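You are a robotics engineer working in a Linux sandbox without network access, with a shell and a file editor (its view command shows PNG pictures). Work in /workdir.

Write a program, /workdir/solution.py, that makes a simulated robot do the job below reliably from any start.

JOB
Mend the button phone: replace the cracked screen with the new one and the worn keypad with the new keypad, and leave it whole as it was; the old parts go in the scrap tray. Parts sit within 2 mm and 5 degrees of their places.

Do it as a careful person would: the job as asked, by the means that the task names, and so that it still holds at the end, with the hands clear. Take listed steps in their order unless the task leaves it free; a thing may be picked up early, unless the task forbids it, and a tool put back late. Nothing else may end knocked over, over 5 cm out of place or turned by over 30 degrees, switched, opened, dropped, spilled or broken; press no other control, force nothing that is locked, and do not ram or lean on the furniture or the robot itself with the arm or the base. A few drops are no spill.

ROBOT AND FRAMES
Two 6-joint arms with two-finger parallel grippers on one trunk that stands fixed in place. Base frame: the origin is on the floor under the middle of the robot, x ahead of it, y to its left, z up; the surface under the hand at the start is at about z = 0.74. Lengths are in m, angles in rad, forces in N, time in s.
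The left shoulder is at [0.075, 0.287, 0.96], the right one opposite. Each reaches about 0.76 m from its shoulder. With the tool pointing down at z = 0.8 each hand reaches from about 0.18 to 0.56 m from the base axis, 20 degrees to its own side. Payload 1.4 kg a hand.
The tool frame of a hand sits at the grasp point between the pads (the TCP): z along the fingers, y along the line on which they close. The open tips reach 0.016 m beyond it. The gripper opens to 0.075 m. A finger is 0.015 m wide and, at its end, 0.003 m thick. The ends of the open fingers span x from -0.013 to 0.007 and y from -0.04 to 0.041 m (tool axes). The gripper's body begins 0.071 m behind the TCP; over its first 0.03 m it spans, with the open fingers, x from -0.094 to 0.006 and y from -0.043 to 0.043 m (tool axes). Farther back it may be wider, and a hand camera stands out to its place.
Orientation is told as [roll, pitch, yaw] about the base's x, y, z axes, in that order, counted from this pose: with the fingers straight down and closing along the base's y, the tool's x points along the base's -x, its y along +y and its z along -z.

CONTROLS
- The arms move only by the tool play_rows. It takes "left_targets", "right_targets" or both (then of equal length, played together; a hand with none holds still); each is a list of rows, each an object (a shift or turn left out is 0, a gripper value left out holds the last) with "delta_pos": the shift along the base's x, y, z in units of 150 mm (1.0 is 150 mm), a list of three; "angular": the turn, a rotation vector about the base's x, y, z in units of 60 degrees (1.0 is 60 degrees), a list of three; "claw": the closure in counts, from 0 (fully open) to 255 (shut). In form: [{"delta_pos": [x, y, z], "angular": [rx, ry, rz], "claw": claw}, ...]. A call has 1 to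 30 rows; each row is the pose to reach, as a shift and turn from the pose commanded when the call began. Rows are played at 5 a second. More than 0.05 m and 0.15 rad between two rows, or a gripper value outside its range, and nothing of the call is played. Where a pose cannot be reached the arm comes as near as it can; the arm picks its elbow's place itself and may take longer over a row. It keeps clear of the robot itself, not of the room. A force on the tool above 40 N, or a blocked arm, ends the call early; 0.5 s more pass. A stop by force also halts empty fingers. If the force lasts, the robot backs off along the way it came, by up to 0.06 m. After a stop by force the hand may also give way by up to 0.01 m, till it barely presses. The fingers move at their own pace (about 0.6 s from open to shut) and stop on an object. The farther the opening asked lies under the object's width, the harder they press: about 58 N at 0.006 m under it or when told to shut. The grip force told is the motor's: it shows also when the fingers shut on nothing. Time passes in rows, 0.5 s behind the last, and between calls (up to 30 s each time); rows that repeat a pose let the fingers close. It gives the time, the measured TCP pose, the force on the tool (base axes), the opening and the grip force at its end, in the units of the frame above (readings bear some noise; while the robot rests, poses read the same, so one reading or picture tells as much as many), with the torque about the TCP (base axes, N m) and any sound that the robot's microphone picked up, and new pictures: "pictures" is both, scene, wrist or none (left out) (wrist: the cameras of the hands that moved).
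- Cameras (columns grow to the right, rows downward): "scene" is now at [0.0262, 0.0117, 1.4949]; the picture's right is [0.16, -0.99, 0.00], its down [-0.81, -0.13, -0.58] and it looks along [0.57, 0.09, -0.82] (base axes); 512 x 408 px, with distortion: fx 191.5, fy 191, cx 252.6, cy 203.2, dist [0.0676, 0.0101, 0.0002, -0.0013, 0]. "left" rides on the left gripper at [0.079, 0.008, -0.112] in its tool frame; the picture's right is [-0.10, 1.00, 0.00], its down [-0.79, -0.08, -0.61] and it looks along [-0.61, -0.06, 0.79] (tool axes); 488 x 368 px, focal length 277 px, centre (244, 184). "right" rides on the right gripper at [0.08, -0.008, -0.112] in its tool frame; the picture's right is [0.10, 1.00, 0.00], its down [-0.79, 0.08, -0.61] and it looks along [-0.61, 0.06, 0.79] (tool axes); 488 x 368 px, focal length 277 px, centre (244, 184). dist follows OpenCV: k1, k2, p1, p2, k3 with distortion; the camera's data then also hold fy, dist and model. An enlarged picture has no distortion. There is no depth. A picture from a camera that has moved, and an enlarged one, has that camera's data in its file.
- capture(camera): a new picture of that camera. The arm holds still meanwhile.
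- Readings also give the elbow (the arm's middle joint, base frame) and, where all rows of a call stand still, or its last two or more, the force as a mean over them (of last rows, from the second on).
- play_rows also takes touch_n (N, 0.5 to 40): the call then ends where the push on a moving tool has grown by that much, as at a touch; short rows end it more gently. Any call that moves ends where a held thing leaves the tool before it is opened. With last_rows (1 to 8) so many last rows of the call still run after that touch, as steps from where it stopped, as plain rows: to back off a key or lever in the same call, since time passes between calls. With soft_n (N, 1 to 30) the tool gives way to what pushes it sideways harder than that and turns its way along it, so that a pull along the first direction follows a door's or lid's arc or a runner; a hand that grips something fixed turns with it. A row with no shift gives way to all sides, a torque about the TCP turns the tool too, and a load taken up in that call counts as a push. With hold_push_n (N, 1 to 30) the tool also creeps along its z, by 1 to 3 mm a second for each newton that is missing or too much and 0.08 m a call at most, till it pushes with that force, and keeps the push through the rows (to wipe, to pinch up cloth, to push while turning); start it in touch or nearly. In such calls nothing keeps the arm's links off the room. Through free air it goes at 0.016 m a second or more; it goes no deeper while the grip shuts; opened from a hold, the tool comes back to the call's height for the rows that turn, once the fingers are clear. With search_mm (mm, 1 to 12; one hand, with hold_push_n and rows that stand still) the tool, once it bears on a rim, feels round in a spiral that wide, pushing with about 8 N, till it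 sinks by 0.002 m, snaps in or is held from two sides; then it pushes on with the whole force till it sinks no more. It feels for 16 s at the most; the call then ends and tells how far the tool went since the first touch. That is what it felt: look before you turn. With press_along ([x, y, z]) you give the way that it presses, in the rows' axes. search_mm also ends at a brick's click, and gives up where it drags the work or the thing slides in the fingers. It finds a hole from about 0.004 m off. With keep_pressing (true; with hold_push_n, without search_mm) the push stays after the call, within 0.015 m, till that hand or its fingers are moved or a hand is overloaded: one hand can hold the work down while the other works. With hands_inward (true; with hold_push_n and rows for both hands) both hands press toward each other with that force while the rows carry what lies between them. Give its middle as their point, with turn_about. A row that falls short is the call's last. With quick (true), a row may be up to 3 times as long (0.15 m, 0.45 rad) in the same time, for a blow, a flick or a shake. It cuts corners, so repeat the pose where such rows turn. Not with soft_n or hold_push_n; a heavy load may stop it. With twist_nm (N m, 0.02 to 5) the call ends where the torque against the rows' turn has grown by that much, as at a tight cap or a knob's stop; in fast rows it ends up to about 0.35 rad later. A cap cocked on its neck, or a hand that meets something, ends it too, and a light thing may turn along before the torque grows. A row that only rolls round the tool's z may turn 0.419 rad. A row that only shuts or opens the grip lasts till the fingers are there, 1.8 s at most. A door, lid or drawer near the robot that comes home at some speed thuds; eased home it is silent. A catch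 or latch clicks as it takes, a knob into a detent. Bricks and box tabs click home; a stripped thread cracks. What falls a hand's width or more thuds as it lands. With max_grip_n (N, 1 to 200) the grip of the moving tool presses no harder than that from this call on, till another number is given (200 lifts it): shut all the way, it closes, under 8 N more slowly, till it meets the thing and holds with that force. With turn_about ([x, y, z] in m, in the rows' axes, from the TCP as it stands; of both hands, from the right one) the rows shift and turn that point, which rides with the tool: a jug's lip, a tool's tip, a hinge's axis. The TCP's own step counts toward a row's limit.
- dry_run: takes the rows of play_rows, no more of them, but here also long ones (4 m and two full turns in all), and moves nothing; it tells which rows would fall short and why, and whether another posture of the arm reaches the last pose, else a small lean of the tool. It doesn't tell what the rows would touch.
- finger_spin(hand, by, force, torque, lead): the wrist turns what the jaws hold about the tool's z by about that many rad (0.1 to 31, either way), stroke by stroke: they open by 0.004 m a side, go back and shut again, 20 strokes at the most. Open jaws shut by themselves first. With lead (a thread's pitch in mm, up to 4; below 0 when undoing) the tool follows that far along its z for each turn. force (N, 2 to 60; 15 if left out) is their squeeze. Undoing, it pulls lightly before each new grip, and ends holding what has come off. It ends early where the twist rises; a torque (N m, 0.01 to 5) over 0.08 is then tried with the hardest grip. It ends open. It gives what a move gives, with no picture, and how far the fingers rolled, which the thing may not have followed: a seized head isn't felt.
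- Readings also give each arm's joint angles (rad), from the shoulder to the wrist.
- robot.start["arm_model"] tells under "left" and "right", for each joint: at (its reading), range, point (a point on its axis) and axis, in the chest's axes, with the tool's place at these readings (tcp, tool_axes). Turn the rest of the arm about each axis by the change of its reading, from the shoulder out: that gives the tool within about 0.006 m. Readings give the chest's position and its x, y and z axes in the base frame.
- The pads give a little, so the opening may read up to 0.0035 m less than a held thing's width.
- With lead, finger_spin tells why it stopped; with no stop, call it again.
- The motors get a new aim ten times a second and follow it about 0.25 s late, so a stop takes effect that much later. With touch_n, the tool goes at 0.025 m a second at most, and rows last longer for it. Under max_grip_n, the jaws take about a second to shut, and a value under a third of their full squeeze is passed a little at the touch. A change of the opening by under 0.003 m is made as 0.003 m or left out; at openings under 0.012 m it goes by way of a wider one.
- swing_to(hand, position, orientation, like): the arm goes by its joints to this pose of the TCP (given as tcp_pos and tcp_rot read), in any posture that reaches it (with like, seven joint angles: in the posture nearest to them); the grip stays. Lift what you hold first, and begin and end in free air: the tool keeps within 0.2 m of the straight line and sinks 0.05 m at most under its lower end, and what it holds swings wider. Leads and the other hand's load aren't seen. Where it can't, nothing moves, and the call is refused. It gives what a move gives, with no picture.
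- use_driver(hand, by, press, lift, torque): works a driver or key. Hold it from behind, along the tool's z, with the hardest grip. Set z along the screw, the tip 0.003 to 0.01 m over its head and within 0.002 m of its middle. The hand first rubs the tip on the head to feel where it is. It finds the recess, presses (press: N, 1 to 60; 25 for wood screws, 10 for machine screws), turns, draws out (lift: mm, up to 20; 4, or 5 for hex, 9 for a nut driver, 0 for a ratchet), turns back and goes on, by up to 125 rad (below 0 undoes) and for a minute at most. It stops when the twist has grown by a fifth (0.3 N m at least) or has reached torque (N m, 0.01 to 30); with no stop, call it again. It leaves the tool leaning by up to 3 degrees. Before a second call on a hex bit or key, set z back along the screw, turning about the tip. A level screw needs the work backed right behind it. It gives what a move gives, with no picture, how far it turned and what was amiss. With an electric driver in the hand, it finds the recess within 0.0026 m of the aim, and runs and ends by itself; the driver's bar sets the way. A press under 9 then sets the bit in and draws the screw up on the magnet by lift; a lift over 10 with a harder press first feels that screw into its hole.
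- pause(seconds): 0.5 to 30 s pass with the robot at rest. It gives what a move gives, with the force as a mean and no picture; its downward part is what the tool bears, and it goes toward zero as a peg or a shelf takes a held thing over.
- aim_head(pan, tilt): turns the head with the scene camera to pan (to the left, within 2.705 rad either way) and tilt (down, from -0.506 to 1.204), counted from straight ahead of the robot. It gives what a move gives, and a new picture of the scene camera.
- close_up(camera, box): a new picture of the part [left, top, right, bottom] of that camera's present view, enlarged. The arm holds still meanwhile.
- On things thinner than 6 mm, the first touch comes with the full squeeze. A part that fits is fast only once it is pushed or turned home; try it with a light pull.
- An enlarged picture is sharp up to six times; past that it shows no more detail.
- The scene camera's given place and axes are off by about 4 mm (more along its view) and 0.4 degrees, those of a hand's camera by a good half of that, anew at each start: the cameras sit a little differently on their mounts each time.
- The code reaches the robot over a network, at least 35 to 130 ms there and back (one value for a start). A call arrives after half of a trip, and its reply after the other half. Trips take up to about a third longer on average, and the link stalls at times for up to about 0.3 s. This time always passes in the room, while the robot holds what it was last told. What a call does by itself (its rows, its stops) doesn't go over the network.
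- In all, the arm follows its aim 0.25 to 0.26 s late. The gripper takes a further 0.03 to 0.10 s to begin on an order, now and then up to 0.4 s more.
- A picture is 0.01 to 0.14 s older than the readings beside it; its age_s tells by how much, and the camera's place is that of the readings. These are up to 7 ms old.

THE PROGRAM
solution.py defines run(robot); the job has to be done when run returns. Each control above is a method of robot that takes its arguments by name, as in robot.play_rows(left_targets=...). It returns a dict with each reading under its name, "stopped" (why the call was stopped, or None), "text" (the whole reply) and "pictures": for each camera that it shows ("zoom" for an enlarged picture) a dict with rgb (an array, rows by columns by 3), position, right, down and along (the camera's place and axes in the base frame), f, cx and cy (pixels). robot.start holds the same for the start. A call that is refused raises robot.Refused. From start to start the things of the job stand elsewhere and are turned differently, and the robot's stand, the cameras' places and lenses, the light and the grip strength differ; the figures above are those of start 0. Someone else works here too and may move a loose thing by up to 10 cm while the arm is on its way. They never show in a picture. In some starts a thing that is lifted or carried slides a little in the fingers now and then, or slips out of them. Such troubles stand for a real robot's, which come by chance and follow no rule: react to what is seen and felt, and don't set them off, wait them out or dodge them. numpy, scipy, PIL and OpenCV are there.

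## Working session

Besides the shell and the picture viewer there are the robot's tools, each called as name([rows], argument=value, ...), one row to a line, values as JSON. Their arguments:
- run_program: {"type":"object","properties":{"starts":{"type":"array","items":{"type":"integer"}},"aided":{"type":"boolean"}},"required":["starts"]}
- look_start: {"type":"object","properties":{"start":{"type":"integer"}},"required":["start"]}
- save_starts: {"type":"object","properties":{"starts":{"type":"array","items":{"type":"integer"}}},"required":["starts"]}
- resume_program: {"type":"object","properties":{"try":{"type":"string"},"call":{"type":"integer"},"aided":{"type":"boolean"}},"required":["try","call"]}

Start 0 reads:
t: 0.0
left_tcp_pos: [0.2537, 0.0976, 1.0183]
left_tcp_rot: [-0.009, 0.002, -0.004]
left_wrist_force: [0.1, -0.3, 0.5]
left_ft_torque: [0.01, 0.01, 0.02]
left_width: 0.075
left_finger_force: 0.0
left_joint angles: [0.702, 0.161, 0.0, 1.501, 1.477, 1.562, 0.696]
left_elbow: [0.1071, 0.2601, 1.2211]
right_tcp_pos: [0.3279, -0.2168, 0.9647]
right_tcp_rot: [0.007, 0.005, 0.0]
right_wrist_force: [0.7, 0.3, -0.6]
right_ft_torque: [-0.02, -0.04, 0.0]
right_width: 0.075
right_finger_force: 0.0
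right_joint angles: [0.257, 0.197, 0.0, 1.67, 1.278, 1.562, 0.255]
right_elbow: [0.129, -0.282, 1.2191]
chest position: [0.0001, -0.0, 0.9598]
chest axes: [[1.0, 0.0, 0.0], [0.0, 1.0, 0.0], [0.0, 0.0, 1.0]]
head pan, tilt: [0.159, 0.955]
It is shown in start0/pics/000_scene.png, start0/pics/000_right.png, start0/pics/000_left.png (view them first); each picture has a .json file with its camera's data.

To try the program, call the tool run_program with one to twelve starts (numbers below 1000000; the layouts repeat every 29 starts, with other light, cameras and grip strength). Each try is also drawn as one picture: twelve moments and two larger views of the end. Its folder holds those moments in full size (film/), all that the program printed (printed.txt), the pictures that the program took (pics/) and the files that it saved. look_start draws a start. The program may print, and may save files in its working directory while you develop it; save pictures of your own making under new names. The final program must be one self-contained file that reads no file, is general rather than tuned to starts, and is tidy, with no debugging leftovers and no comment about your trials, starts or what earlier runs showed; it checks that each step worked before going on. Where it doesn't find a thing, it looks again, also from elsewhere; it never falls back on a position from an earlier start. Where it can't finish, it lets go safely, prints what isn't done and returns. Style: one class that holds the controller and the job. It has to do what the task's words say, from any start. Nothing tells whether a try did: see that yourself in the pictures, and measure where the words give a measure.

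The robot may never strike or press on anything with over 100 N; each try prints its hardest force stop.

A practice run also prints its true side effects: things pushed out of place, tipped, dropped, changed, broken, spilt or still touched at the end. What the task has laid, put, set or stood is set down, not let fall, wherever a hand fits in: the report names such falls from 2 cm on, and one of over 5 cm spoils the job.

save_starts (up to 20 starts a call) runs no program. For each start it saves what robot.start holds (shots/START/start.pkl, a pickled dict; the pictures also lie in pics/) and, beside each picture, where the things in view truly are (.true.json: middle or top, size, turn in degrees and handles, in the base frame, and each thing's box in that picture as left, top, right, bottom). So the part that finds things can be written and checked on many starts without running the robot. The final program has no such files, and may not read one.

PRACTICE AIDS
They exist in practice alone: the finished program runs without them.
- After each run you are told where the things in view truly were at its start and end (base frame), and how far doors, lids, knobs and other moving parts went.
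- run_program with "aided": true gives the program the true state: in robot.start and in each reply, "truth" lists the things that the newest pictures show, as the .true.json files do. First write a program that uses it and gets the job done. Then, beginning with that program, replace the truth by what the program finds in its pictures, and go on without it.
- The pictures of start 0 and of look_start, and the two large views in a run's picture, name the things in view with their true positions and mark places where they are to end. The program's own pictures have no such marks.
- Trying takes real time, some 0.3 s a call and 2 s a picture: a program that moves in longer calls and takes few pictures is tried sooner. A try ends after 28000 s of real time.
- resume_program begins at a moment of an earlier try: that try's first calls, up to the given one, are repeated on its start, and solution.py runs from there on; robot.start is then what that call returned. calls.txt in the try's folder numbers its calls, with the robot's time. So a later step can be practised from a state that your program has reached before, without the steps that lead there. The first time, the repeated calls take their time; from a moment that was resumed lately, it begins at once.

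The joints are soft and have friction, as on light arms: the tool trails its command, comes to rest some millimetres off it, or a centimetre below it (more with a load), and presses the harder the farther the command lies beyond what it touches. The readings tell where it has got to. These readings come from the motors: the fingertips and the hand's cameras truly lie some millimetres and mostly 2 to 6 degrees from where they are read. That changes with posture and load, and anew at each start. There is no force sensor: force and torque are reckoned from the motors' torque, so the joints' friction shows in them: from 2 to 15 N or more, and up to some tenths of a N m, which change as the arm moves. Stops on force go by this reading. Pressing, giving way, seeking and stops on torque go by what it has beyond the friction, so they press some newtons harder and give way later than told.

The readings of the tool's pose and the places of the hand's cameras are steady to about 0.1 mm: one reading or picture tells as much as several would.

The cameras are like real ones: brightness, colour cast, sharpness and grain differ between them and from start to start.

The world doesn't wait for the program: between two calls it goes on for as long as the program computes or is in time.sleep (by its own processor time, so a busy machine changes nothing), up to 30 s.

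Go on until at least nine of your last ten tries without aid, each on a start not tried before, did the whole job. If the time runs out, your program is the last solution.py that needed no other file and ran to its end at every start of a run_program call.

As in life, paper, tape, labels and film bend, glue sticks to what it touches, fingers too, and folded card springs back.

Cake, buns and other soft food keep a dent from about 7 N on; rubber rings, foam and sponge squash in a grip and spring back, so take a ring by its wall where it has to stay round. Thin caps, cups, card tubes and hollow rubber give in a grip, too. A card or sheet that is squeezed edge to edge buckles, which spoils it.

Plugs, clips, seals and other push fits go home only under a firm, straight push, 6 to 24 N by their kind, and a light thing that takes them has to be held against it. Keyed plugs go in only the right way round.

```bash
cd /workdir; ls -laR . | head -50; cat start0/pics/*.json; python3 -c "import cv2, scipy, numpy; print(cv2.__version__, scipy.__version__, numpy.__version__)"; nproc; free -g
```

```text
.:
total 16
drwxr-xr-x  4 agent agent 4096 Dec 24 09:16 .
drwxr-xr-x 22 root  root  4096 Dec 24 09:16 ..
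drwxr-xr-x  2 agent agent 4096 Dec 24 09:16 pics
drwxr-xr-x  3 agent agent 4096 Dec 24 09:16 start0

./pics:
total 8
drwxr-xr-x 2 agent agent 4096 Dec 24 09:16 .
drwxr-xr-x 4 agent agent 4096 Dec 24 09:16 ..

./start0:
total 12
drwxr-xr-x 3 agent agent 4096 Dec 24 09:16 .
drwxr-xr-x 4 agent agent 4096 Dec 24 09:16 ..
drwxr-xr-x 2 agent agent 4096 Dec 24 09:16 pics

./start0/pics:
total 768
drwxr-xr-x 2 agent agent   4096 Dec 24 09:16 .
drwxr-xr-x 3 agent agent   4096 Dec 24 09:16 ..
-rw-r--r-- 1 agent agent    200 Jan  1  1970 000_left.json
-rw-r--r-- 1 agent agent 206221 Jan  1  1970 000_left.png
-rw-r--r-- 1 agent agent    197 Jan  1  1970 000_right.json
-rw-r--r-- 1 agent agent 257419 Jan  1  1970 000_right.png
-rw-r--r-- 1 agent agent    274 Jan  1  1970 000_scene.json
-rw-r--r-- 1 agent agent 297967 Jan  1  1970 000_scene.png
{"position": [0.1751, 0.1069, 1.1295], "right": [0.1009, 0.9949, -0.0086], "down": [0.7879, -0.0747, 0.6112], "along": [0.6075, -0.0684, -0.7914], "f": 276.7, "cx": 244.0, "cy": 184.0, "age_s": 0.108}{"position": [0.249, -0.2247, 1.0762], "right": [-0.0992, 0.995, 0.0083], "down": [0.7892, 0.0735, 0.6097], "along": [0.6062, 0.0671, -0.7925], "f": 276.7, "cx": 244.0, "cy": 184.0, "age_s": 0.084}{"position": [0.0262, 0.0117, 1.4949], "right": [0.159, -0.9873, 0.0], "down": [-0.806, -0.1298, -0.5776], "along": [0.5702, 0.0918, -0.8163], "f": 191.5, "cx": 252.6, "cy": 203.2, "fy": 191.0, "dist": [0.0676, 0.0101, 0.0002, -0.0013, 0], "model": "radial", "age_s": 0.107}4.12.0 1.16.1 2.3.5
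2
               total        used        free      shared  buff/cache   available
Mem:               3           0           3           0           0           3
Swap:              0           0           0
```

View /workdir/start0/pics/000_scene.png

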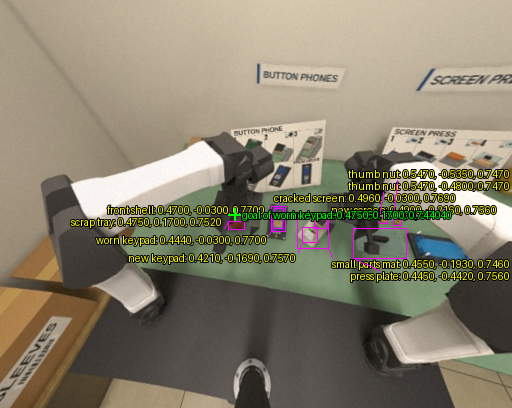

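View /workdir/start0/pics/000_right.png

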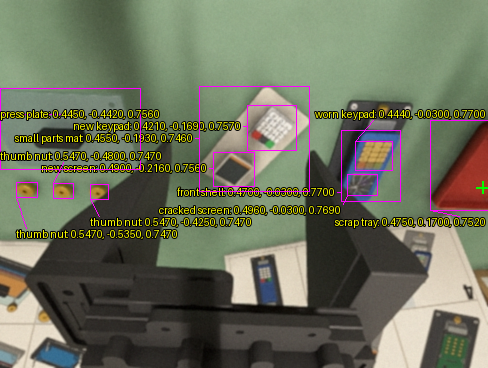

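View /workdir/start0/pics/000_left.png

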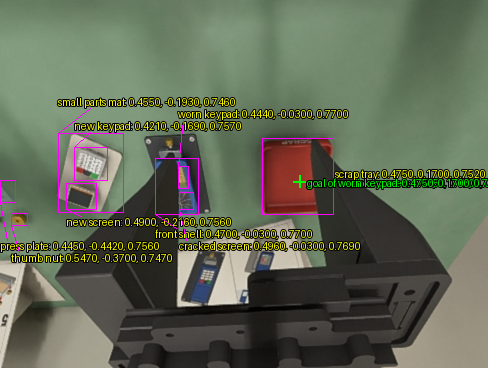

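save_starts(starts=[0,1,2,3,4,5,6,7,8,9,10,11,12,13,14,15,16,17,18,19])

```text
shots/0: start.pkl, pics/000_scene.true.json, pics/000_right.true.json, pics/000_left.true.json
shots/1: start.pkl, pics/000_scene.true.json, pics/000_right.true.json, pics/000_left.true.json
shots/2: start.pkl, pics/000_scene.true.json, pics/000_right.true.json, pics/000_left.true.json
shots/3: start.pkl, pics/000_scene.true.json, pics/000_right.true.json, pics/000_left.true.json
shots/4: start.pkl, pics/000_scene.true.json, pics/000_right.true.json, pics/000_left.true.json
shots/5: start.pkl, pics/000_scene.true.json, pics/000_right.true.json, pics/000_left.true.json
shots/6: start.pkl, pics/000_scene.true.json, pics/000_right.true.json, pics/000_left.true.json
shots/7: start.pkl, pics/000_scene.true.json, pics/000_right.true.json, pics/000_left.true.json
shots/8: start.pkl, pics/000_scene.true.json, pics/000_right.true.json, pics/000_left.true.json
shots/9: start.pkl, pics/000_scene.true.json, pics/000_right.true.json, pics/000_left.true.json
shots/10: start.pkl, pics/000_scene.true.json, pics/000_right.true.json, pics/000_left.true.json
shots/11: start.pkl, pics/000_scene.true.json, pics/000_right.true.json, pics/000_left.true.json
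shots/12: start.pkl, pics/000_scene.true.json, pics/000_right.true.json, pics/000_left.true.json
shots/13: start.pkl, pics/000_scene.true.json, pics/000_right.true.json, pics/000_left.true.json
shots/14: start.pkl, pics/000_scene.true.json, pics/000_right.true.json, pics/000_left.true.json
shots/15: start.pkl, pics/000_scene.true.json, pics/000_right.true.json, pics/000_left.true.json
shots/16: start.pkl, pics/000_scene.true.json, pics/000_right.true.json, pics/000_left.true.json
shots/17: start.pkl, pics/000_scene.true.json, pics/000_right.true.json, pics/000_left.true.json
shots/18: start.pkl, pics/000_scene.true.json, pics/000_right.true.json, pics/000_left.true.json
shots/19: start.pkl, pics/000_scene.true.json, pics/000_right.true.json, pics/000_left.true.json
```

look_start(start=1)

```text
t: 0.0
left_tcp_pos: [0.3187, 0.1051, 0.965]
left_tcp_rot: [0.005, -0.007, 0.0]
left_wrist_force: [-0.1, -0.5, -0.2]
left_ft_torque: [0.0, -0.02, 0.0]
left_width: 0.075
left_finger_force: 0.1
left_joint angles: [0.576, 0.335, 0.0, 1.489, 1.312, 1.578, 0.576]
left_elbow: [0.15, 0.2422, 1.209]
right_tcp_pos: [0.3412, -0.1969, 0.9647]
right_tcp_rot: [0.005, 0.005, 0.0]
right_wrist_force: [-0.5, -0.2, 0.0]
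right_ft_torque: [-0.03, 0.0, 0.04]
right_width: 0.075
right_finger_force: 0.0
right_joint angles: [0.305, 0.267, 0.0, 1.583, 1.293, 1.566, 0.305]
right_elbow: [0.146, -0.2731, 1.2149]
chest position: [0.0, -0.0002, 0.9599]
chest axes: [[1.0, 0.0, 0.0], [0.0, 1.0, 0.0], [0.0, 0.0, 1.0]]
head pan, tilt: [-0.134, 1.038]
pictures: runs/002_start1/pics/000_scene.png, runs/002_start1/pics/000_right.png, runs/002_start1/pics/000_left.png
```

```bash
cd /workdir; ls shots/0 shots/0/pics; cat shots/0/pics/000_scene.true.json; python3 -c "
import pickle
d=pickle.load(open('shots/0/start.pkl','rb'))
for k,v in d.items():
    if k=='pictures':
        for c,p in v.items(): print(c,{a:(b if a!='rgb' else b.shape) for a,b in p.items()})
    else: print(k,repr(v))
"
```

```text
shots/0:
pics
start.pkl

shots/0/pics:
000_left.json
000_left.png
000_left.true.json
000_right.json
000_right.png
000_right.true.json
000_scene.json
000_scene.png
000_scene.true.json
{"time_s": 0.0, "things": [{"name": "new screen", "centre": [0.49, -0.216, 0.756], "size": [0.041, 0.046, 0.005], "yaw": -124.0, "tilt": 0, "foot_top_z": [0.753, 0.758], "box": [314, 216, 327, 228]}, {"name": "new keypad", "centre": [0.421, -0.169, 0.757], "size": [0.041, 0.05, 0.009], "yaw": -124.0, "tilt": 0, "foot_top_z": [0.753, 0.762], "box": [302, 227, 317, 242]}, {"name": "front shell", "centre": [0.47, -0.03, 0.77], "size": [0.05, 0.118, 0.008], "yaw": -90.0, "tilt": 0, "foot_top_z": [0.766, 0.774], "box": [271, 206, 285, 231]}, {"name": "cracked screen", "centre": [0.496, -0.03, 0.769], "size": [0.041, 0.046, 0.005], "yaw": -90.0, "tilt": 0, "foot_top_z": [0.766, 0.771], "box": [274, 208, 283, 217]}, {"name": "worn keypad", "centre": [0.444, -0.03, 0.77], "size": [0.041, 0.05, 0.009], "yaw": -90.0, "tilt": 0, "foot_top_z":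 [0.766, 0.775], "box": [273, 217, 282, 228]}, {"name": "mend scrap", "top": [0.475, 0.17, 0.744], "size": [0.104, 0.144], "yaw": -90.0}, {"name": "small parts mat", "centre": [0.455, -0.193, 0.746], "size": [0.08, 0.16, 0.013], "yaw": -124.0, "tilt": 0, "foot_top_z": [0.74, 0.753], "box": [297, 213, 328, 248]}, {"name": "press plate", "centre": [0.445, -0.442, 0.756], "size": [0.172, 0.112, 0.032], "yaw": -90.0, "tilt": 0, "foot_top_z": [0.74, 0.772], "box": [353, 228, 406, 258]}, {"name": "thumb nut", "centre": [0.547, -0.37, 0.747], "size": [0.025, 0.025, 0.015], "yaw": 0.0, "tilt": 0, "foot_top_z": [0.74, 0.755]}, {"name": "scrap tray", "centre": [0.475, 0.17, 0.752], "size": [0.11, 0.15, 0.024], "yaw": -90.0, "tilt": 0, "foot_top_z": [0.74, 0.764], "box": [228, 221, 244, 229]}, {"name": "thumb nut", "centre": [0.547, -0.425, 0.747], "size": [0.025, 0.025, 0.015], "yaw": 0.0, "tilt": 0, "foot_top_z": [0.74, 0.755]}, {"name": "thumb nut", "centre": [0.547, -0.48, 0.747], "size": [0.025, 0.025, 0.015], "yaw": 0.0, "tilt": 0, "foot_top_z": [0.74, 0.755], "box": [379, 217, 387, 223]}, {"name": "thumb nut", "centre": [0.547, -0.535, 0.747], "size": [0.025, 0.025, 0.015], "yaw": 0.0, "tilt": 0, "foot_top_z": [0.74, 0.755], "box": [393, 219, 401, 225]}]}stopped None
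text 't: 0.0\nleft_tcp_pos: [0.2537, 0.0976, 1.0183]\nleft_tcp_rot: [-0.009, 0.002, -0.004]\nleft_wrist_force: [0.1, -0.3, 0.5]\nleft_ft_torque: [0.01, 0.01, 0.02]\nleft_width: 0.075\nleft_finger_force: 0.0\nleft_joint angles: [0.702, 0.161, 0.0, 1.501, 1.477, 1.562, 0.696]\nleft_elbow: [0.1071, 0.2601, 1.2211]\nright_tcp_pos: [0.3279, -0.2168, 0.9647]\nright_tcp_rot: [0.007, 0.005, 0.0]\nright_wrist_force: [0.7, 0.3, -0.6]\nright_ft_torque: [-0.02, -0.04, 0.0]\nright_width: 0.075\nright_finger_force: 0.0\nright_joint angles: [0.257, 0.197, 0.0, 1.67, 1.278, 1.562, 0.255]\nright_elbow: [0.129, -0.282, 1.2191]\nchest position: [0.0001, -0.0, 0.9598]\nchest axes: [[1.0, 0.0, 0.0], [0.0, 1.0, 0.0], [0.0, 0.0, 1.0]]\nhead pan, tilt: [0.159, 0.955]'
t 0.0
left_tcp_pos [0.2537, 0.0976, 1.0183]
left_tcp_rot [-0.009, 0.002, -0.004]
left_wrist_force [0.1, -0.3, 0.5]
left_ft_torque [0.01, 0.01, 0.02]
left_width 0.075
left_finger_force 0.0
left_joint angles [0.702, 0.161, 0.0, 1.501, 1.477, 1.562, 0.696]
left_elbow [0.1071, 0.2601, 1.2211]
right_tcp_pos [0.3279, -0.2168, 0.9647]
right_tcp_rot [0.007, 0.005, 0.0]
right_wrist_force [0.7, 0.3, -0.6]
right_ft_torque [-0.02, -0.04, 0.0]
right_width 0.075
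right_finger_force 0.0
right_joint angles [0.257, 0.197, 0.0, 1.67, 1.278, 1.562, 0.255]
right_elbow [0.129, -0.282, 1.2191]
chest position [0.0001, -0.0, 0.9598]
chest axes [[1.0, 0.0, 0.0], [0.0, 1.0, 0.0], [0.0, 0.0, 1.0]]
head pan, tilt [0.159, 0.955]
scene {'position': array([0.0262, 0.0117, 1.4949]), 'right': array([ 0.159 , -0.9873,  0.    ]), 'down': array([-0.806 , -0.1298, -0.5776]), 'along': array([ 0.5702,  0.0918, -0.8163]), 'f': 191.5, 'cx': 252.6, 'cy': 203.2, 'fy': 191.0, 'dist': array([ 0.0676,  0.0101,  0.0002, -0.0013,  0.    ]), 'model': 'radial', 'age_s': 0.107, 'rgb': (408, 512, 3)}
right {'position': array([ 0.249 , -0.2247,  1.0762]), 'right': array([-0.0992,  0.995 ,  0.0083]), 'down': array([0.7892, 0.0735, 0.6097]), 'along': array([ 0.6062,  0.0671, -0.7925]), 'f': 276.7, 'cx': 244.0, 'cy': 184.0, 'age_s': 0.084, 'rgb': (368, 488, 3)}
left {'position': array([0.1751, 0.1069, 1.1295]), 'right': array([ 0.1009,  0.9949, -0.0086]), 'down': array([ 0.7879, -0.0747,  0.6112]), 'along': array([ 0.6075, -0.0684, -0.7914]), 'f': 276.7, 'cx': 244.0, 'cy': 184.0, 'age_s': 0.108, 'rgb': (368, 488, 3)}
arm_model {'left': {'at': [0.70092, 0.16022, 0.0, 1.50046, 1.47725, 1.56259, 0.69691], 'range': [[-2.58309, 3.01942], [-1.53589, 2.05949], [0.0, 0.0], [0.03491, 3.05433], [-1.53589, 1.53589], [0.03491, 3.10669], [-2.05949, 2.05949]], 'point': [[0.06, 0.3, -0.0409], [0.0753, 0.2871, 0.0], [0.0753, 0.2871, 0.0], [0.1074, 0.2599, 0.2606], [0.298, 0.0991, 0.2984], [0.3284, 0.0734, 0.2245], [0.2982, 0.0986, 0.1891]], 'axis': [[0.0, 0.0, -1.0], [0.645, 0.7642, 0.0], [0.0, 0.0, 0.0], [0.645, 0.7642, 0.0], [0.645, 0.7642, 0.0], [0.7642, -0.645, 0.0037], [0.0025, 0.0086, 1.0]], 'slides': [False, False, False, False, False, False, False], 'tcp': [0.2538, 0.0977, 0.0582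], 'tool_axes': [[-1.0, 0.0042, 0.0024], [0.0042, 1.0, -0.0087], [-0.0025, -0.0086, -1.0]]}, 'right': {'at': [0.25621, 0.1967, 0.0, 1.67063, 1.27706, 1.56224, 0.25552], 'range': [[-2.58309, 3.01942], [-1.53589, 2.05949], [0.0, 0.0], [0.03491, 3.05433], [-1.53589, 1.53589], [0.03491, 3.10669], [-2.05949, 2.05949]], 'point': [[0.06, -0.3, -0.0409], [0.0793, -0.2949, 0.0], [0.0793, -0.2949, 0.0], [0.1293, -0.2818, 0.2589], [0.3729, -0.218, 0.2447], [0.4109, -0.2081, 0.1706], [0.3725, -0.2178, 0.1354]], 'axis': [[0.0, 0.0, 1.0], [-0.2534, 0.9674, 0.0], [0.0, 0.0, 0.0], [-0.2534, 0.9674, 0.0], [-0.2534, 0.9674, 0.0], [-0.9674, -0.2534, 0.0027], [-0.0048, 0.0076, -1.0]], 'slides': [False, False, False, False, False, False, False], 'tcp': [0.3279, -0.2169, 0.0046], 'tool_axes': [[-1.0, -0.0008, 0.0048], [-0.0007, 1.0, 0.0076], [-0.0048, 0.0076, -1.0]]}}
```

save_starts(starts=[20,21,22,23,24,25,26,27,28])

```text
shots/20: start.pkl, pics/000_scene.true.json, pics/000_right.true.json, pics/000_left.true.json
shots/21: start.pkl, pics/000_scene.true.json, pics/000_right.true.json, pics/000_left.true.json
shots/22: start.pkl, pics/000_scene.true.json, pics/000_right.true.json, pics/000_left.true.json
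shots/23: start.pkl, pics/000_scene.true.json, pics/000_right.true.json, pics/000_left.true.json
shots/24: start.pkl, pics/000_scene.true.json, pics/000_right.true.json, pics/000_left.true.json
shots/25: start.pkl, pics/000_scene.true.json, pics/000_right.true.json, pics/000_left.true.json
shots/26: start.pkl, pics/000_scene.true.json, pics/000_right.true.json, pics/000_left.true.json
shots/27: start.pkl, pics/000_scene.true.json, pics/000_right.true.json, pics/000_left.true.json
shots/28: start.pkl, pics/000_scene.true.json, pics/000_right.true.json, pics/000_left.true.json
```

View /workdir/runs/002_start1/pics/000_scene.png

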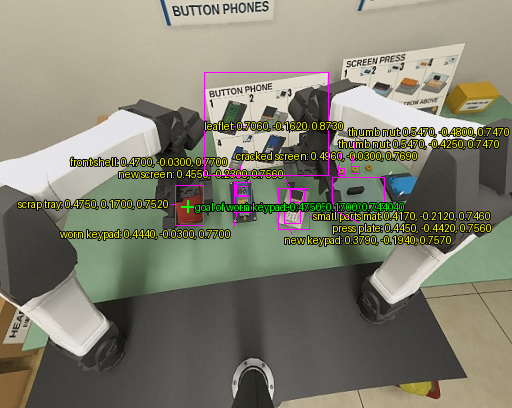

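```bash
cd /workdir; python3 -c "
import json,glob,pickle
for s in range(29):
    T={}
    for f in glob.glob(f'shots/{s}/pics/*.true.json'):
        for t in json.load(open(f))['things']:
            T[t['name']]=t
    d=pickle.load(open(f'shots/{s}/start.pkl','rb'))
    print(s, d['left_tcp_pos'],d['right_tcp_pos'],d['chest position'],d['head pan, tilt'])
    for n in ['front shell','new screen','new keypad','small parts mat','scrap tray','leaflet']:
        if n in T: print('    ',n,T[n].get('centre'),T[n]['size'],T[n]['yaw'])
    print('    others',[(k,T[k].get('centre')) for k in T if k not in ['front shell','new screen','new keypad','small parts mat','scrap tray','leaflet','cracked screen','worn keypad','mend scrap']])
"
```

```text
0 [0.2537, 0.0976, 1.0183] [0.3279, -0.2168, 0.9647] [0.0001, -0.0, 0.9598] [0.159, 0.955]
     front shell [0.47, -0.03, 0.77] [0.05, 0.118, 0.008] -90.0
     new screen [0.49, -0.216, 0.756] [0.041, 0.046, 0.005] -124.0
     new keypad [0.421, -0.169, 0.757] [0.041, 0.05, 0.009] -124.0
     small parts mat [0.455, -0.193, 0.746] [0.08, 0.16, 0.013] -124.0
     scrap tray [0.475, 0.17, 0.752] [0.11, 0.15, 0.024] -90.0
    others [('press plate', [0.445, -0.442, 0.756]), ('thumb nut', [0.547, -0.535, 0.747])]
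1 [0.3187, 0.1051, 0.965] [0.3412, -0.1969, 0.9647] [0.0, -0.0002, 0.9599] [-0.134, 1.038]
     front shell [0.47, -0.03, 0.77] [0.05, 0.118, 0.008] -90.0
     new screen [0.455, -0.23, 0.756] [0.041, 0.046, 0.005] -115.0
     new keypad [0.379, -0.194, 0.757] [0.041, 0.05, 0.009] -115.0
     small parts mat [0.417, -0.212, 0.746] [0.08, 0.16, 0.013] -115.0
     scrap tray [0.475, 0.17, 0.752] [0.11, 0.15, 0.024] -90.0
     leaflet [0.706, -0.162, 0.873] [0.42, 0.193, 0.265] -86.0
    others [('thumb nut', [0.547, -0.48, 0.747]), ('press plate', [0.445, -0.442, 0.756])]
2 [0.265, 0.0632, 0.9648] [0.2988, -0.1472, 1.0019] [0.0001, -0.0001, 0.96] [-0.168, 1.049]
     front shell [0.47, -0.03, 0.77] [0.05, 0.118, 0.008] -90.0
     new screen [0.522, -0.204, 0.756] [0.041, 0.046, 0.005] -88.0
     new keypad [0.438, -0.206, 0.757] [0.041, 0.05, 0.009] -88.0
     small parts mat [0.48, -0.205, 0.746] [0.08, 0.16, 0.013] -88.0
     scrap tray [0.475, 0.17, 0.752] [0.11, 0.15, 0.024] -90.0
    others [('press plate', [0.445, -0.442, 0.756]), ('thumb nut', [0.547, -0.37, 0.747])]
3 [0.2736, -0.0001, 0.966] [0.204, -0.5187, 0.9639] [0.0001, -0.0001, 0.9601] [-0.148, 1.037]
     front shell [0.47, -0.13, 0.77] [0.05, 0.118, 0.008] -90.0
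     new screen [0.55, -0.328, 0.756] [0.041, 0.046, 0.005] -110.0
     new keypad [0.471, -0.298, 0.757] [0.041, 0.05, 0.009] -110.0
     small parts mat [0.511, -0.313, 0.746] [0.08, 0.16, 0.013] -110.0
     scrap tray [0.475, 0.07, 0.752] [0.11, 0.15, 0.024] -90.0
    others [('press plate', [0.445, -0.542, 0.756]), ('press base', [0.445, -0.75, 0.767]), ('thumb nut', [0.547, -0.635, 0.747])]
4 [0.2724, 0.0267, 0.9659] [0.3036, -0.2519, 0.9644] [-0.0, 0.0001, 0.9599] [-0.311, 1.035]
     front shell [0.47, -0.13, 0.77] [0.05, 0.118, 0.008] -90.0
     new screen [0.539, -0.315, 0.756] [0.041, 0.046, 0.005] -80.0
     new keypad [0.456, -0.329, 0.757] [0.041, 0.05, 0.009] -80.0
     small parts mat [0.498, -0.322, 0.746] [0.08, 0.16, 0.013] -80.0
     scrap tray [0.475, 0.07, 0.752] [0.11, 0.15, 0.024] -90.0
    others [('press plate', [0.445, -0.542, 0.756]), ('thumb nut', [0.547, -0.525, 0.747])]
5 [0.2693, 0.0491, 0.9653] [0.3005, -0.2559, 0.9646] [0.0001, -0.0001, 0.96] [-0.232, 1.038]
     front shell [0.47, -0.13, 0.77] [0.05, 0.118, 0.008] -90.0
     new screen [0.484, -0.294, 0.756] [0.041, 0.046, 0.005] -115.0
     new keypad [0.408, -0.258, 0.757] [0.041, 0.05, 0.009] -115.0
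     small parts mat [0.446, -0.276, 0.746] [0.08, 0.16, 0.013] -115.0
     scrap tray [0.475, 0.07, 0.752] [0.11, 0.15, 0.024] -90.0
    others [('press plate', [0.445, -0.542, 0.756]), ('thumb nut', [0.547, -0.525, 0.747])]
6 [0.3139, 0.1181, 0.9645] [0.346, -0.1896, 0.9653] [0.0, -0.0, 0.9602] [0.101, 1.201]
     front shell [0.47, -0.03, 0.77] [0.05, 0.118, 0.008] -90.0
     new screen [0.392, -0.159, 0.756] [0.041, 0.046, 0.005] -62.0
     new keypad [0.318, -0.198, 0.757] [0.041, 0.05, 0.009] -62.0
     small parts mat [0.355, -0.178, 0.746] [0.08, 0.16, 0.013] -62.0
     scrap tray [0.475, 0.17, 0.752] [0.11, 0.15, 0.024] -90.0
     leaflet [0.673, 0.066, 0.873] [0.42, 0.193, 0.265] -89.0
    others [('press plate', [0.445, -0.442, 0.756]), ('thumb nut', [0.547, -0.48, 0.747])]
7 [0.3223, 0.0826, 0.9658] [0.2217, -0.5008, 1.0158] [0.0001, -0.0, 0.9601] [-0.155, 1.014]
     front shell [0.47, -0.08, 0.77] [0.05, 0.118, 0.008] -90.0
     new screen [0.544, -0.28, 0.756] [0.041, 0.046, 0.005] -105.0
     new keypad [0.463, -0.259, 0.757] [0.041, 0.05, 0.009] -105.0
     scrap tray [0.475, 0.12, 0.752] [0.11, 0.15, 0.024] -90.0
    others [('press plate', [0.445, -0.492, 0.756]), ('press base', [0.445, -0.7, 0.767]), ('thumb nut', [0.547, -0.585, 0.747])]
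8 [0.2738, 0.0052, 0.9659] [0.2013, -0.5219, 0.9641] [-0.0001, 0.0, 0.9602] [-0.309, 0.918]
     front shell [0.47, -0.13, 0.77] [0.05, 0.118, 0.008] -90.0
     new screen [0.535, -0.35, 0.756] [0.041, 0.046, 0.005] -111.0
     new keypad [0.457, -0.32, 0.757] [0.041, 0.05, 0.009] -111.0
     small parts mat [0.496, -0.335, 0.746] [0.08, 0.16, 0.013] -111.0
     scrap tray [0.475, 0.07, 0.752] [0.11, 0.15, 0.024] -90.0
    others [('press plate', [0.445, -0.542, 0.756]), ('press base', [0.445, -0.75, 0.767]), ('thumb nut', [0.547, -0.635, 0.747])]
9 [0.2715, 0.0382, 0.9858] [0.3638, -0.2204, 0.9645] [0.0002, -0.0, 0.96] [-0.159, 1.042]
     front shell [0.47, -0.08, 0.77] [0.05, 0.118, 0.008] -90.0
     new screen [0.412, -0.21, 0.756] [0.041, 0.046, 0.005] -93.0
     new keypad [0.328, -0.206, 0.757] [0.041, 0.05, 0.009] -93.0
     small parts mat [0.37, -0.208, 0.746] [0.08, 0.16, 0.013] -93.0
     scrap tray [0.475, 0.12, 0.752] [0.11, 0.15, 0.024] -90.0
    others [('thumb nut', [0.547, -0.53, 0.747]), ('press plate', [0.445, -0.492, 0.756])]
10 [0.3141, 0.1095, 0.9657] [0.3112, -0.1182, 0.9651] [0.0001, -0.0, 0.9599] [0.012, 1.016]
     front shell [0.52, 0.02, 0.77] [0.05, 0.118, 0.008] -90.0
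     new screen [0.484, -0.174, 0.756] [0.041, 0.046, 0.005] -99.0
     new keypad [0.401, -0.161, 0.757] [0.041, 0.05, 0.009] -99.0
     small parts mat [0.443, -0.168, 0.746] [0.08, 0.16, 0.013] -99.0
     scrap tray [0.525, 0.22, 0.752] [0.11, 0.15, 0.024] -90.0
    others [('press plate', [0.495, -0.392, 0.756]), ('thumb nut', [0.597, -0.375, 0.747])]
11 [0.3116, 0.1182, 0.9653] [0.3047, -0.136, 0.9652] [0.0002, -0.0001, 0.96] [-0.079, 1.021]
     front shell [0.52, 0.02, 0.77] [0.05, 0.118, 0.008] -90.0
     new screen [0.477, -0.161, 0.756] [0.041, 0.046, 0.005] -78.0
     new keypad [0.394, -0.177, 0.757] [0.041, 0.05, 0.009] -78.0
     small parts mat [0.436, -0.169, 0.746] [0.08, 0.16, 0.013] -78.0
     scrap tray [0.525, 0.22, 0.752] [0.11, 0.15, 0.024] -90.0
     leaflet [0.734, 0.096, 0.873] [0.42, 0.193, 0.265] -93.0
    others [('press plate', [0.495, -0.392, 0.756]), ('thumb nut', [0.597, -0.375, 0.747])]
12 [0.3319, 0.2148, 0.9643] [0.2754, -0.4475, 0.9633] [0.0001, -0.0, 0.9601] [0.145, 1.007]
     front shell [0.52, 0.07, 0.77] [0.05, 0.118, 0.008] -90.0
     new screen [0.536, -0.114, 0.756] [0.041, 0.046, 0.005] -68.0
     new keypad [0.457, -0.145, 0.757] [0.041, 0.05, 0.009] -68.0
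     small parts mat [0.497, -0.13, 0.746] [0.08, 0.16, 0.013] -68.0
     scrap tray [0.525, 0.27, 0.752] [0.11, 0.15, 0.024] -90.0
    others [('press base', [0.495, -0.55, 0.767]), ('press plate', [0.495, -0.342, 0.756]), ('thumb nut', [0.597, -0.27, 0.747]), ('glued phone', [0.47, -0.74, 0.745])]
13 [0.3083, 0.1308, 0.965] [0.2995, -0.1446, 0.9854] [0.0001, -0.0001, 0.9599] [-0.101, 1.047]
     front shell [0.47, -0.03, 0.77] [0.05, 0.118, 0.008] -90.0
     new screen [0.509, -0.174, 0.756] [0.041, 0.046, 0.005] -104.0
     new keypad [0.427, -0.154, 0.757] [0.041, 0.05, 0.009] -104.0
     small parts mat [0.468, -0.164, 0.746] [0.08, 0.16, 0.013] -104.0
     scrap tray [0.475, 0.17, 0.752] [0.11, 0.15, 0.024] -90.0
     leaflet [0.702, -0.084, 0.873] [0.42, 0.193, 0.265] -83.0
    others [('press plate', [0.445, -0.442, 0.756]), ('thumb nut', [0.547, -0.425, 0.747])]
14 [0.2916, 0.1623, 1.0221] [0.311, -0.1175, 0.9652] [-0.0001, 0.0, 0.9601] [-0.044, 1.037]
     front shell [0.52, 0.02, 0.77] [0.05, 0.118, 0.008] -90.0
     new screen [0.433, -0.118, 0.756] [0.041, 0.046, 0.005] -73.0
     new keypad [0.353, -0.143, 0.757] [0.041, 0.05, 0.009] -73.0
     small parts mat [0.393, -0.13, 0.746] [0.08, 0.16, 0.013] -73.0
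     scrap tray [0.525, 0.22, 0.752] [0.11, 0.15, 0.024] -90.0
    others [('press plate', [0.495, -0.392, 0.756]), ('thumb nut', [0.597, -0.375, 0.747])]
15 [0.2725, 0.0316, 0.9659] [0.3354, -0.3046, 0.9649] [-0.0001, -0.0, 0.96] [0.077, 1.002]
     front shell [0.47, -0.13, 0.77] [0.05, 0.118, 0.008] -90.0
     new screen [0.56, -0.237, 0.756] [0.041, 0.046, 0.005] -90.0
     new keypad [0.476, -0.237, 0.757] [0.041, 0.05, 0.009] -90.0
     small parts mat [0.518, -0.237, 0.746] [0.08, 0.16, 0.013] -90.0
     scrap tray [0.475, 0.07, 0.752] [0.11, 0.15, 0.024] -90.0
    others [('press plate', [0.445, -0.542, 0.756]), ('thumb nut', [0.547, -0.635, 0.747])]
16 [0.2739, 0.0103, 0.966] [0.2816, -0.275, 1.0087] [0.0, -0.0001, 0.9602] [-0.14, 1.044]
     front shell [0.47, -0.13, 0.77] [0.05, 0.118, 0.008] -90.0
     new screen [0.431, -0.254, 0.756] [0.041, 0.046, 0.005] -100.0
     new keypad [0.348, -0.24, 0.757] [0.041, 0.05, 0.009] -100.0
     small parts mat [0.39, -0.247, 0.746] [0.08, 0.16, 0.013] -100.0
     scrap tray [0.475, 0.07, 0.752] [0.11, 0.15, 0.024] -90.0
    others [('press plate', [0.445, -0.542, 0.756]), ('thumb nut', [0.547, -0.525, 0.747])]
17 [0.2611, 0.0789, 1.0005] [0.2848, -0.1747, 0.9998] [0.0001, 0.0001, 0.9602] [-0.157, 1.063]
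     front shell [0.47, -0.03, 0.77] [0.05, 0.118, 0.008] -90.0
     new screen [0.491, -0.167, 0.756] [0.041, 0.046, 0.005] -60.0
     new keypad [0.419, -0.209, 0.757] [0.041, 0.05, 0.009] -60.0
     small parts mat [0.455, -0.188, 0.746] [0.08, 0.16, 0.013] -60.0
     scrap tray [0.475, 0.17, 0.752] [0.11, 0.15, 0.024] -90.0
    others [('press plate', [0.445, -0.442, 0.756]), ('thumb nut', [0.547, -0.425, 0.747])]
18 [0.2714, 0.0343, 0.9655] [0.3037, -0.251, 0.9646] [0.0002, -0.0001, 0.96] [-0.269, 0.977]
     front shell [0.52, -0.13, 0.77] [0.05, 0.118, 0.008] -90.0
     new screen [0.622, -0.319, 0.756] [0.041, 0.046, 0.005] -99.0
     new keypad [0.539, -0.306, 0.757] [0.041, 0.05, 0.009] -99.0
     small parts mat [0.581, -0.312, 0.746] [0.08, 0.16, 0.013] -99.0
     scrap tray [0.525, 0.07, 0.752] [0.11, 0.15, 0.024] -90.0
    others [('press plate', [0.495, -0.542, 0.756]), ('thumb nut', [0.597, -0.47, 0.747])]
19 [0.3028, 0.137, 1.009] [0.3615, -0.226, 0.9648] [0.0002, -0.0001, 0.9599] [0.148, 1.075]
     front shell [0.47, -0.03, 0.77] [0.05, 0.118, 0.008] -90.0
     new screen [0.429, -0.141, 0.756] [0.041, 0.046, 0.005] -104.0
     new keypad [0.348, -0.121, 0.757] [0.041, 0.05, 0.009] -104.0
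     small parts mat [0.388, -0.131, 0.746] [0.08, 0.16, 0.013] -104.0
     scrap tray [0.475, 0.17, 0.752] [0.11, 0.15, 0.024] -90.0
     leaflet [0.701, -0.096, 0.873] [0.42, 0.193, 0.265] -90.0
    others [('press plate', [0.445, -0.442, 0.756]), ('thumb nut', [0.547, -0.535, 0.747])]
20 [0.2714, 0.0322, 0.9654] [0.2114, -0.5134, 0.9636] [-0.0001, -0.0, 0.9601] [-0.19, 0.96]
     front shell [0.52, -0.13, 0.77] [0.05, 0.118, 0.008] -90.0
     new screen [0.606, -0.299, 0.756] [0.041, 0.046, 0.005] -86.0
     new keypad [0.523, -0.305, 0.757] [0.041, 0.05, 0.009] -86.0
     scrap tray [0.525, 0.07, 0.752] [0.11, 0.15, 0.024] -90.0
    others [('press plate', [0.495, -0.542, 0.756]), ('press base', [0.495, -0.75, 0.767]), ('thumb nut', [0.597, -0.58, 0.747])]
21 [0.3501, 0.181, 0.9651] [0.3152, -0.1113, 0.9646] [0.0002, 0.0001, 0.9601] [-0.087, 0.937]
     front shell [0.47, 0.02, 0.77] [0.05, 0.118, 0.008] -90.0
     new screen [0.47, -0.158, 0.756] [0.041, 0.046, 0.005] -104.0
     new keypad [0.388, -0.138, 0.757] [0.041, 0.05, 0.009] -104.0
     small parts mat [0.429, -0.148, 0.746] [0.08, 0.16, 0.013] -104.0
     scrap tray [0.475, 0.22, 0.752] [0.11, 0.15, 0.024] -90.0
     leaflet [0.718, 0.103, 0.873] [0.42, 0.193, 0.265] -107.0
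    others [('press plate', [0.445, -0.392, 0.756]), ('thumb nut', [0.547, -0.375, 0.747])]
22 [0.2666, 0.0546, 0.9924] [0.306, -0.2473, 0.9644] [0.0001, 0.0, 0.9598] [-0.157, 1.005]
     front shell [0.47, -0.08, 0.77] [0.05, 0.118, 0.008] -90.0
     new screen [0.575, -0.279, 0.756] [0.041, 0.046, 0.005] -118.0
     new keypad [0.501, -0.239, 0.757] [0.041, 0.05, 0.009] -118.0
     small parts mat [0.538, -0.259, 0.746] [0.08, 0.16, 0.013] -118.0
     scrap tray [0.475, 0.12, 0.752] [0.11, 0.15, 0.024] -90.0
    others [('press plate', [0.445, -0.492, 0.756]), ('thumb nut', [0.547, -0.53, 0.747])]
23 [0.2932, 0.1596, 1.0234] [0.3038, -0.1354, 0.9648] [0.0002, -0.0, 0.9603] [0.005, 1.004]
     front shell [0.52, 0.02, 0.77] [0.05, 0.118, 0.008] -90.0
     new screen [0.514, -0.117, 0.756] [0.041, 0.046, 0.005] -98.0
     new keypad [0.431, -0.106, 0.757] [0.041, 0.05, 0.009] -98.0
     small parts mat [0.472, -0.111, 0.746] [0.08, 0.16, 0.013] -98.0
     scrap tray [0.525, 0.22, 0.752] [0.11, 0.15, 0.024] -90.0
    others [('press plate', [0.495, -0.392, 0.756]), ('thumb nut', [0.597, -0.375, 0.747])]
24 [0.3018, 0.1383, 0.9647] [0.265, -0.4602, 0.9631] [-0.0, -0.0001, 0.9601] [-0.01, 1.066]
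     front shell [0.47, 0.02, 0.77] [0.05, 0.118, 0.008] -90.0
     new screen [0.539, -0.111, 0.756] [0.041, 0.046, 0.005] -74.0
     new keypad [0.458, -0.134, 0.757] [0.041, 0.05, 0.009] -74.0
     small parts mat [0.498, -0.123, 0.746] [0.08, 0.16, 0.013] -74.0
     scrap tray [0.475, 0.22, 0.752] [0.11, 0.15, 0.024] -90.0
    others [('press plate', [0.445, -0.392, 0.756]), ('press base', [0.445, -0.6, 0.767]), ('thumb nut', [0.547, -0.32, 0.747]), ('glued phone', [0.42, -0.79, 0.745])]
25 [0.2679, 0.0557, 0.9886] [0.2451, -0.4822, 0.9632] [0.0001, 0.0, 0.9598] [0.126, 1.009]
     front shell [0.47, -0.03, 0.77] [0.05, 0.118, 0.008] -90.0
     new screen [0.529, -0.192, 0.756] [0.041, 0.046, 0.005] -81.0
     new keypad [0.446, -0.205, 0.757] [0.041, 0.05, 0.009] -81.0
     small parts mat [0.488, -0.198, 0.746] [0.08, 0.16, 0.013] -81.0
     scrap tray [0.475, 0.17, 0.752] [0.11, 0.15, 0.024] -90.0
    others [('press plate', [0.445, -0.442, 0.756]), ('press base', [0.445, -0.65, 0.767]), ('thumb nut', [0.547, -0.37, 0.747])]
26 [0.3467, 0.191, 0.9642] [0.2693, -0.0492, 0.9648] [0.0, -0.0001, 0.96] [0.185, 1.042]
     front shell [0.47, 0.07, 0.77] [0.05, 0.118, 0.008] -90.0
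     new screen [0.464, -0.049, 0.756] [0.041, 0.046, 0.005] -72.0
     new keypad [0.384, -0.075, 0.757] [0.041, 0.05, 0.009] -72.0
     small parts mat [0.424, -0.062, 0.746] [0.08, 0.16, 0.013] -72.0
     scrap tray [0.475, 0.27, 0.752] [0.11, 0.15, 0.024] -90.0
     leaflet [0.751, 0.039, 0.873] [0.42, 0.193, 0.265] -81.0
    others [('press plate', [0.445, -0.342, 0.756]), ('thumb nut', [0.547, -0.325, 0.747])]
27 [0.3039, 0.1389, 0.9996] [0.2935, -0.157, 0.9917] [0.0002, 0.0001, 0.96] [-0.262, 0.827]
     front shell [0.47, -0.03, 0.77] [0.05, 0.118, 0.008] -90.0
     new screen [0.53, -0.146, 0.756] [0.041, 0.046, 0.005] -74.0
     new keypad [0.449, -0.17, 0.757] [0.041, 0.05, 0.009] -74.0
     small parts mat [0.489, -0.158, 0.746] [0.08, 0.16, 0.013] -74.0
     scrap tray [0.475, 0.17, 0.752] [0.11, 0.15, 0.024] -90.0
    others [('press plate', [0.445, -0.442, 0.756]), ('thumb nut', [0.547, -0.425, 0.747])]
28 [0.2958, 0.1559, 0.9946] [0.268, -0.0535, 1.0095] [-0.0003, 0.0, 0.9601] [0.197, 1.07]
     front shell [0.47, 0.07, 0.77] [0.05, 0.118, 0.008] -90.0
     new screen [0.419, -0.054, 0.756] [0.041, 0.046, 0.005] -87.0
     new keypad [0.335, -0.058, 0.757] [0.041, 0.05, 0.009] -87.0
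     small parts mat [0.377, -0.056, 0.746] [0.08, 0.16, 0.013] -87.0
     scrap tray [0.475, 0.27, 0.752] [0.11, 0.15, 0.024] -90.0
    others [('press plate', [0.445, -0.342, 0.756]), ('thumb nut', [0.547, -0.27, 0.747])]
```

```bash
cd /workdir; mkdir -p v; python3 -c "
import pickle,numpy as np,cv2
ims=[pickle.load(open(f'shots/{s}/start.pkl','rb'))['pictures']['scene']['rgb'] for s in range(29)]
print(set(i.shape for i in ims))
ims=[cv2.resize(i,(512,408)) for i in ims]
for k in range(2):
    m=np.vstack([np.hstack(ims[k*12+r*4:k*12+r*4+4]) for r in range(3)])
    cv2.imwrite(f'v/m{k}.png',m[...,::-1])
"
```

```text
{(408, 512, 3)}
```

View /workdir/v/m0.png

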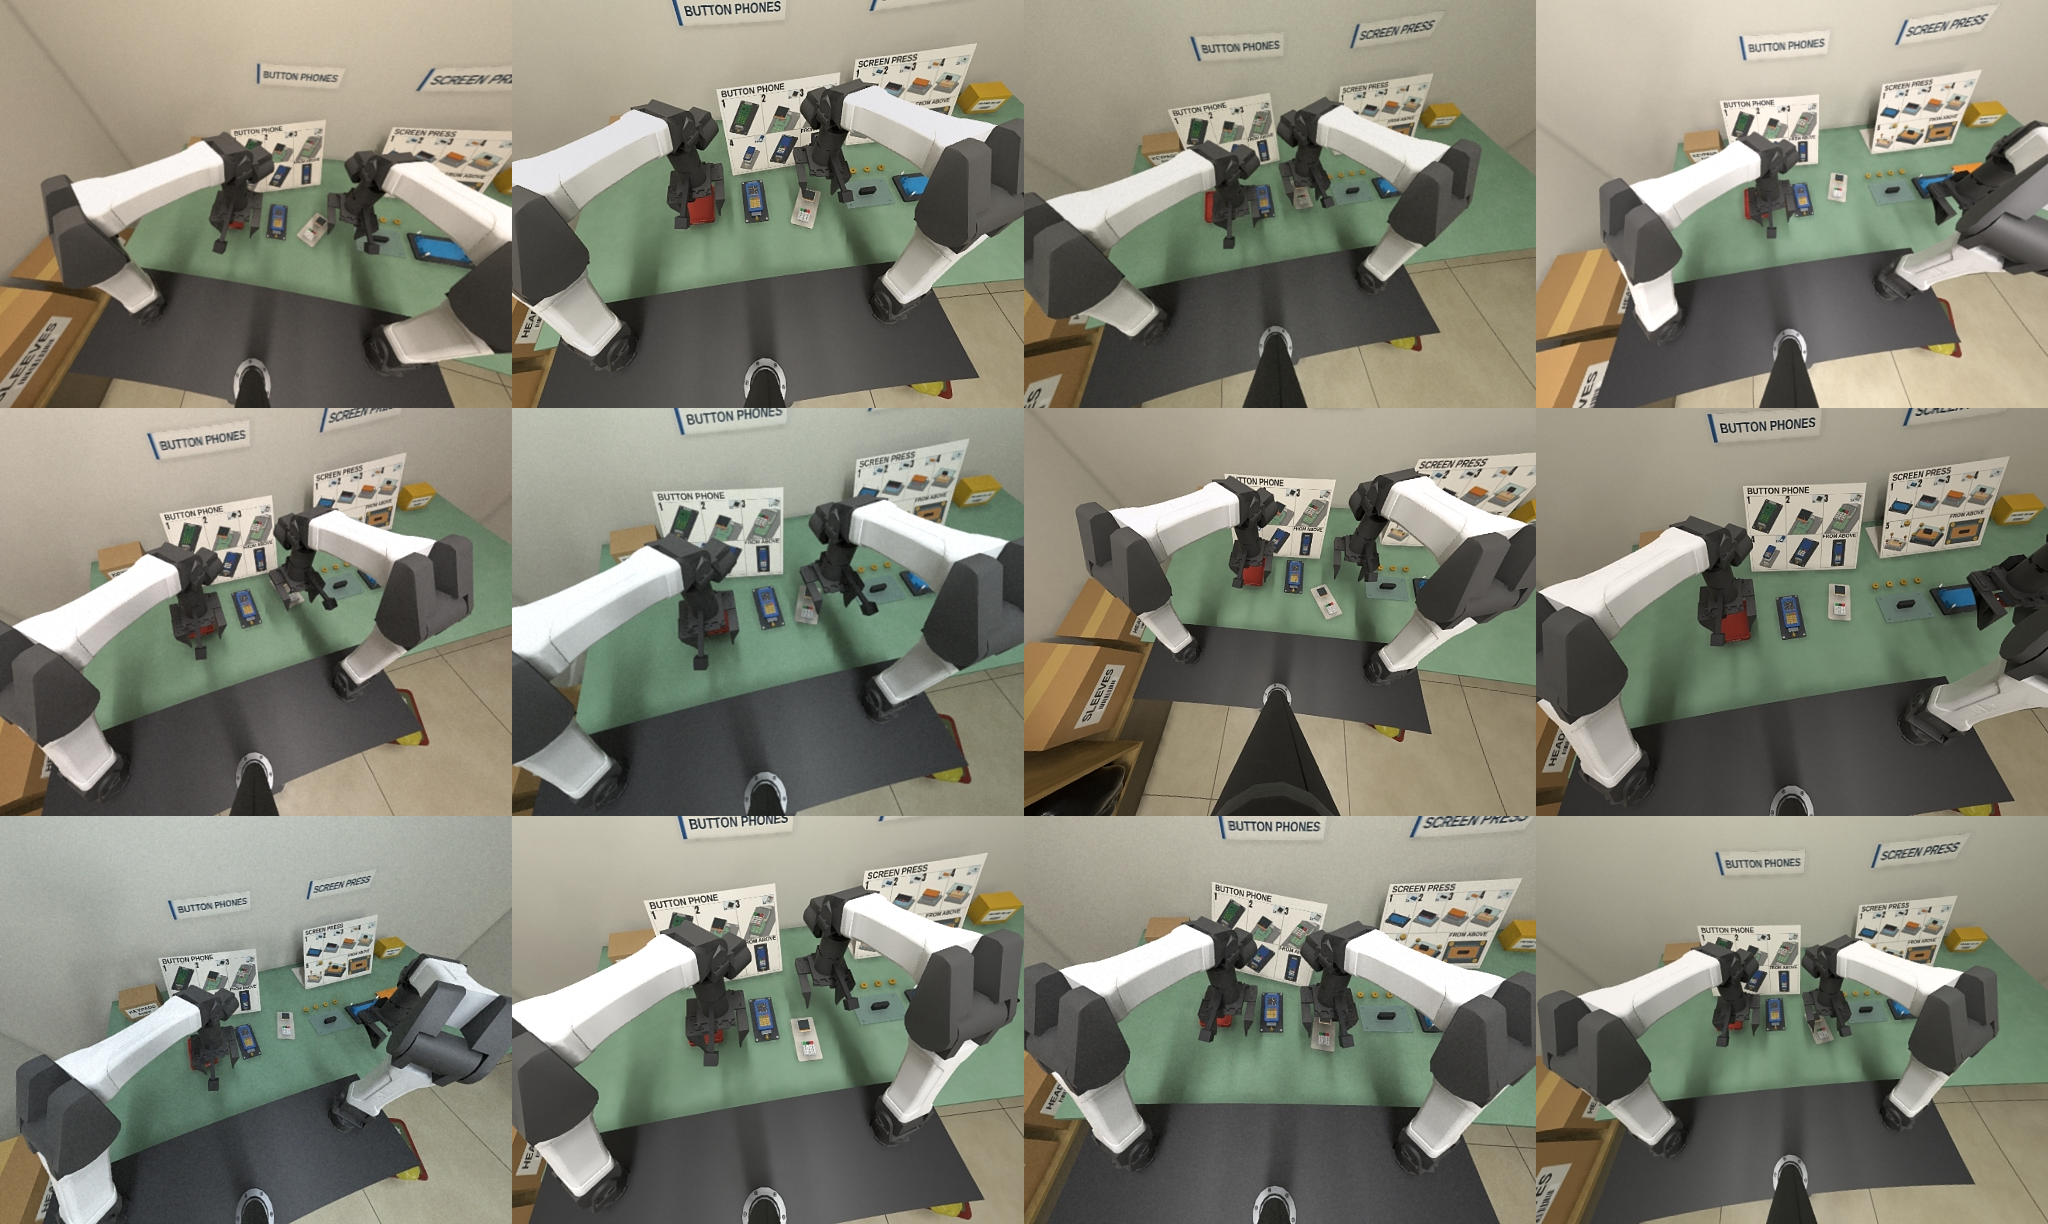

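```bash
cd /workdir; cat > solution.py <<'EOF'
import numpy as np, cv2, pickle
from scipy.spatial.transform import Rotation as Rot
R0=np.diag([-1.,1,-1])
def proj(p,X):
    d=np.atleast_2d(X)-p['position']
    x=d@p['right']/(d@p['along']); y=d@p['down']/(d@p['along'])
    if 'dist' in p:
        k=p['dist']; r=x*x+y*y; s=1+k[0]*r+k[1]*r*r; x=x*s;y=y*s
    return np.c_[p['cx']+p['f']*x,p['cy']+p.get('fy',p['f'])*y]
def run(robot):
    st=robot.start; sc=st['pictures']['scene']
    T={t['name']:t for t in st['truth']} if isinstance(st['truth'],list) else st['truth']
    print(st['truth'])
    def zoom(cam,p,X,w):
        u,v=proj(p,X)[0]; h=w*p['rgb'].shape[0]/p['rgb'].shape[1]
        r=robot.close_up(camera=cam,box=[int(u-w/2),int(v-h/2),int(u+w/2),int(v+h/2)])
        z=r['pictures']['zoom']; print({k:(v if k!='rgb' else v.shape) for k,v in z.items()}); print(r['text']); print(r.keys())
    robot.close_up(camera='scene',box=[200,70,320,166])
    robot.close_up(camera='scene',box=[240,72,315,125])
    robot.close_up(camera='scene',box=[205,115,290,168])
    zoom('scene',sc,T['front shell']['centre'],80)
    zoom('scene',sc,T['new keypad']['centre'],80)
    def look(pos,rot,X,w=200):
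        try: r=robot.swing_to(hand='right',position=pos,orientation=rot)
        except robot.Refused as e: print('refused',e); return
        print(r['text'])
        r=robot.capture(camera='right'); p=r['pictures']['right']
        zoom('right',p,X,w)
    c=np.array(T['front shell']['centre'])
    look([0.40,-0.2,0.9],[0,0,0],T['new keypad']['centre'])
    look([c[0]+0.03,c[1],0.84],[0,0,0],c)
    look([c[0],c[1],0.80],[0,0,0],c)
    look([c[0],c[1],0.82],[0,0,1.57],c,300)
    look([c[0],c[1]-0.06,0.82],[0,-0.6,1.57],c,250)
    c=np.array(T['new keypad']['centre'])*.5+np.array(T['new screen']['centre'])*.5
    look([c[0],c[1],0.87],[0,0,1.3],c,250)
    look([c[0]-0.02,c[1]-0.07,0.81],[0,-0.6,1.3],c,250)
    look([c[0],c[1],0.87],[0,0,0],c,250)
    look([c[0],c[1],0.80],[0,0,-0.25],c,250)
EOF
```

```text
(no output)
```

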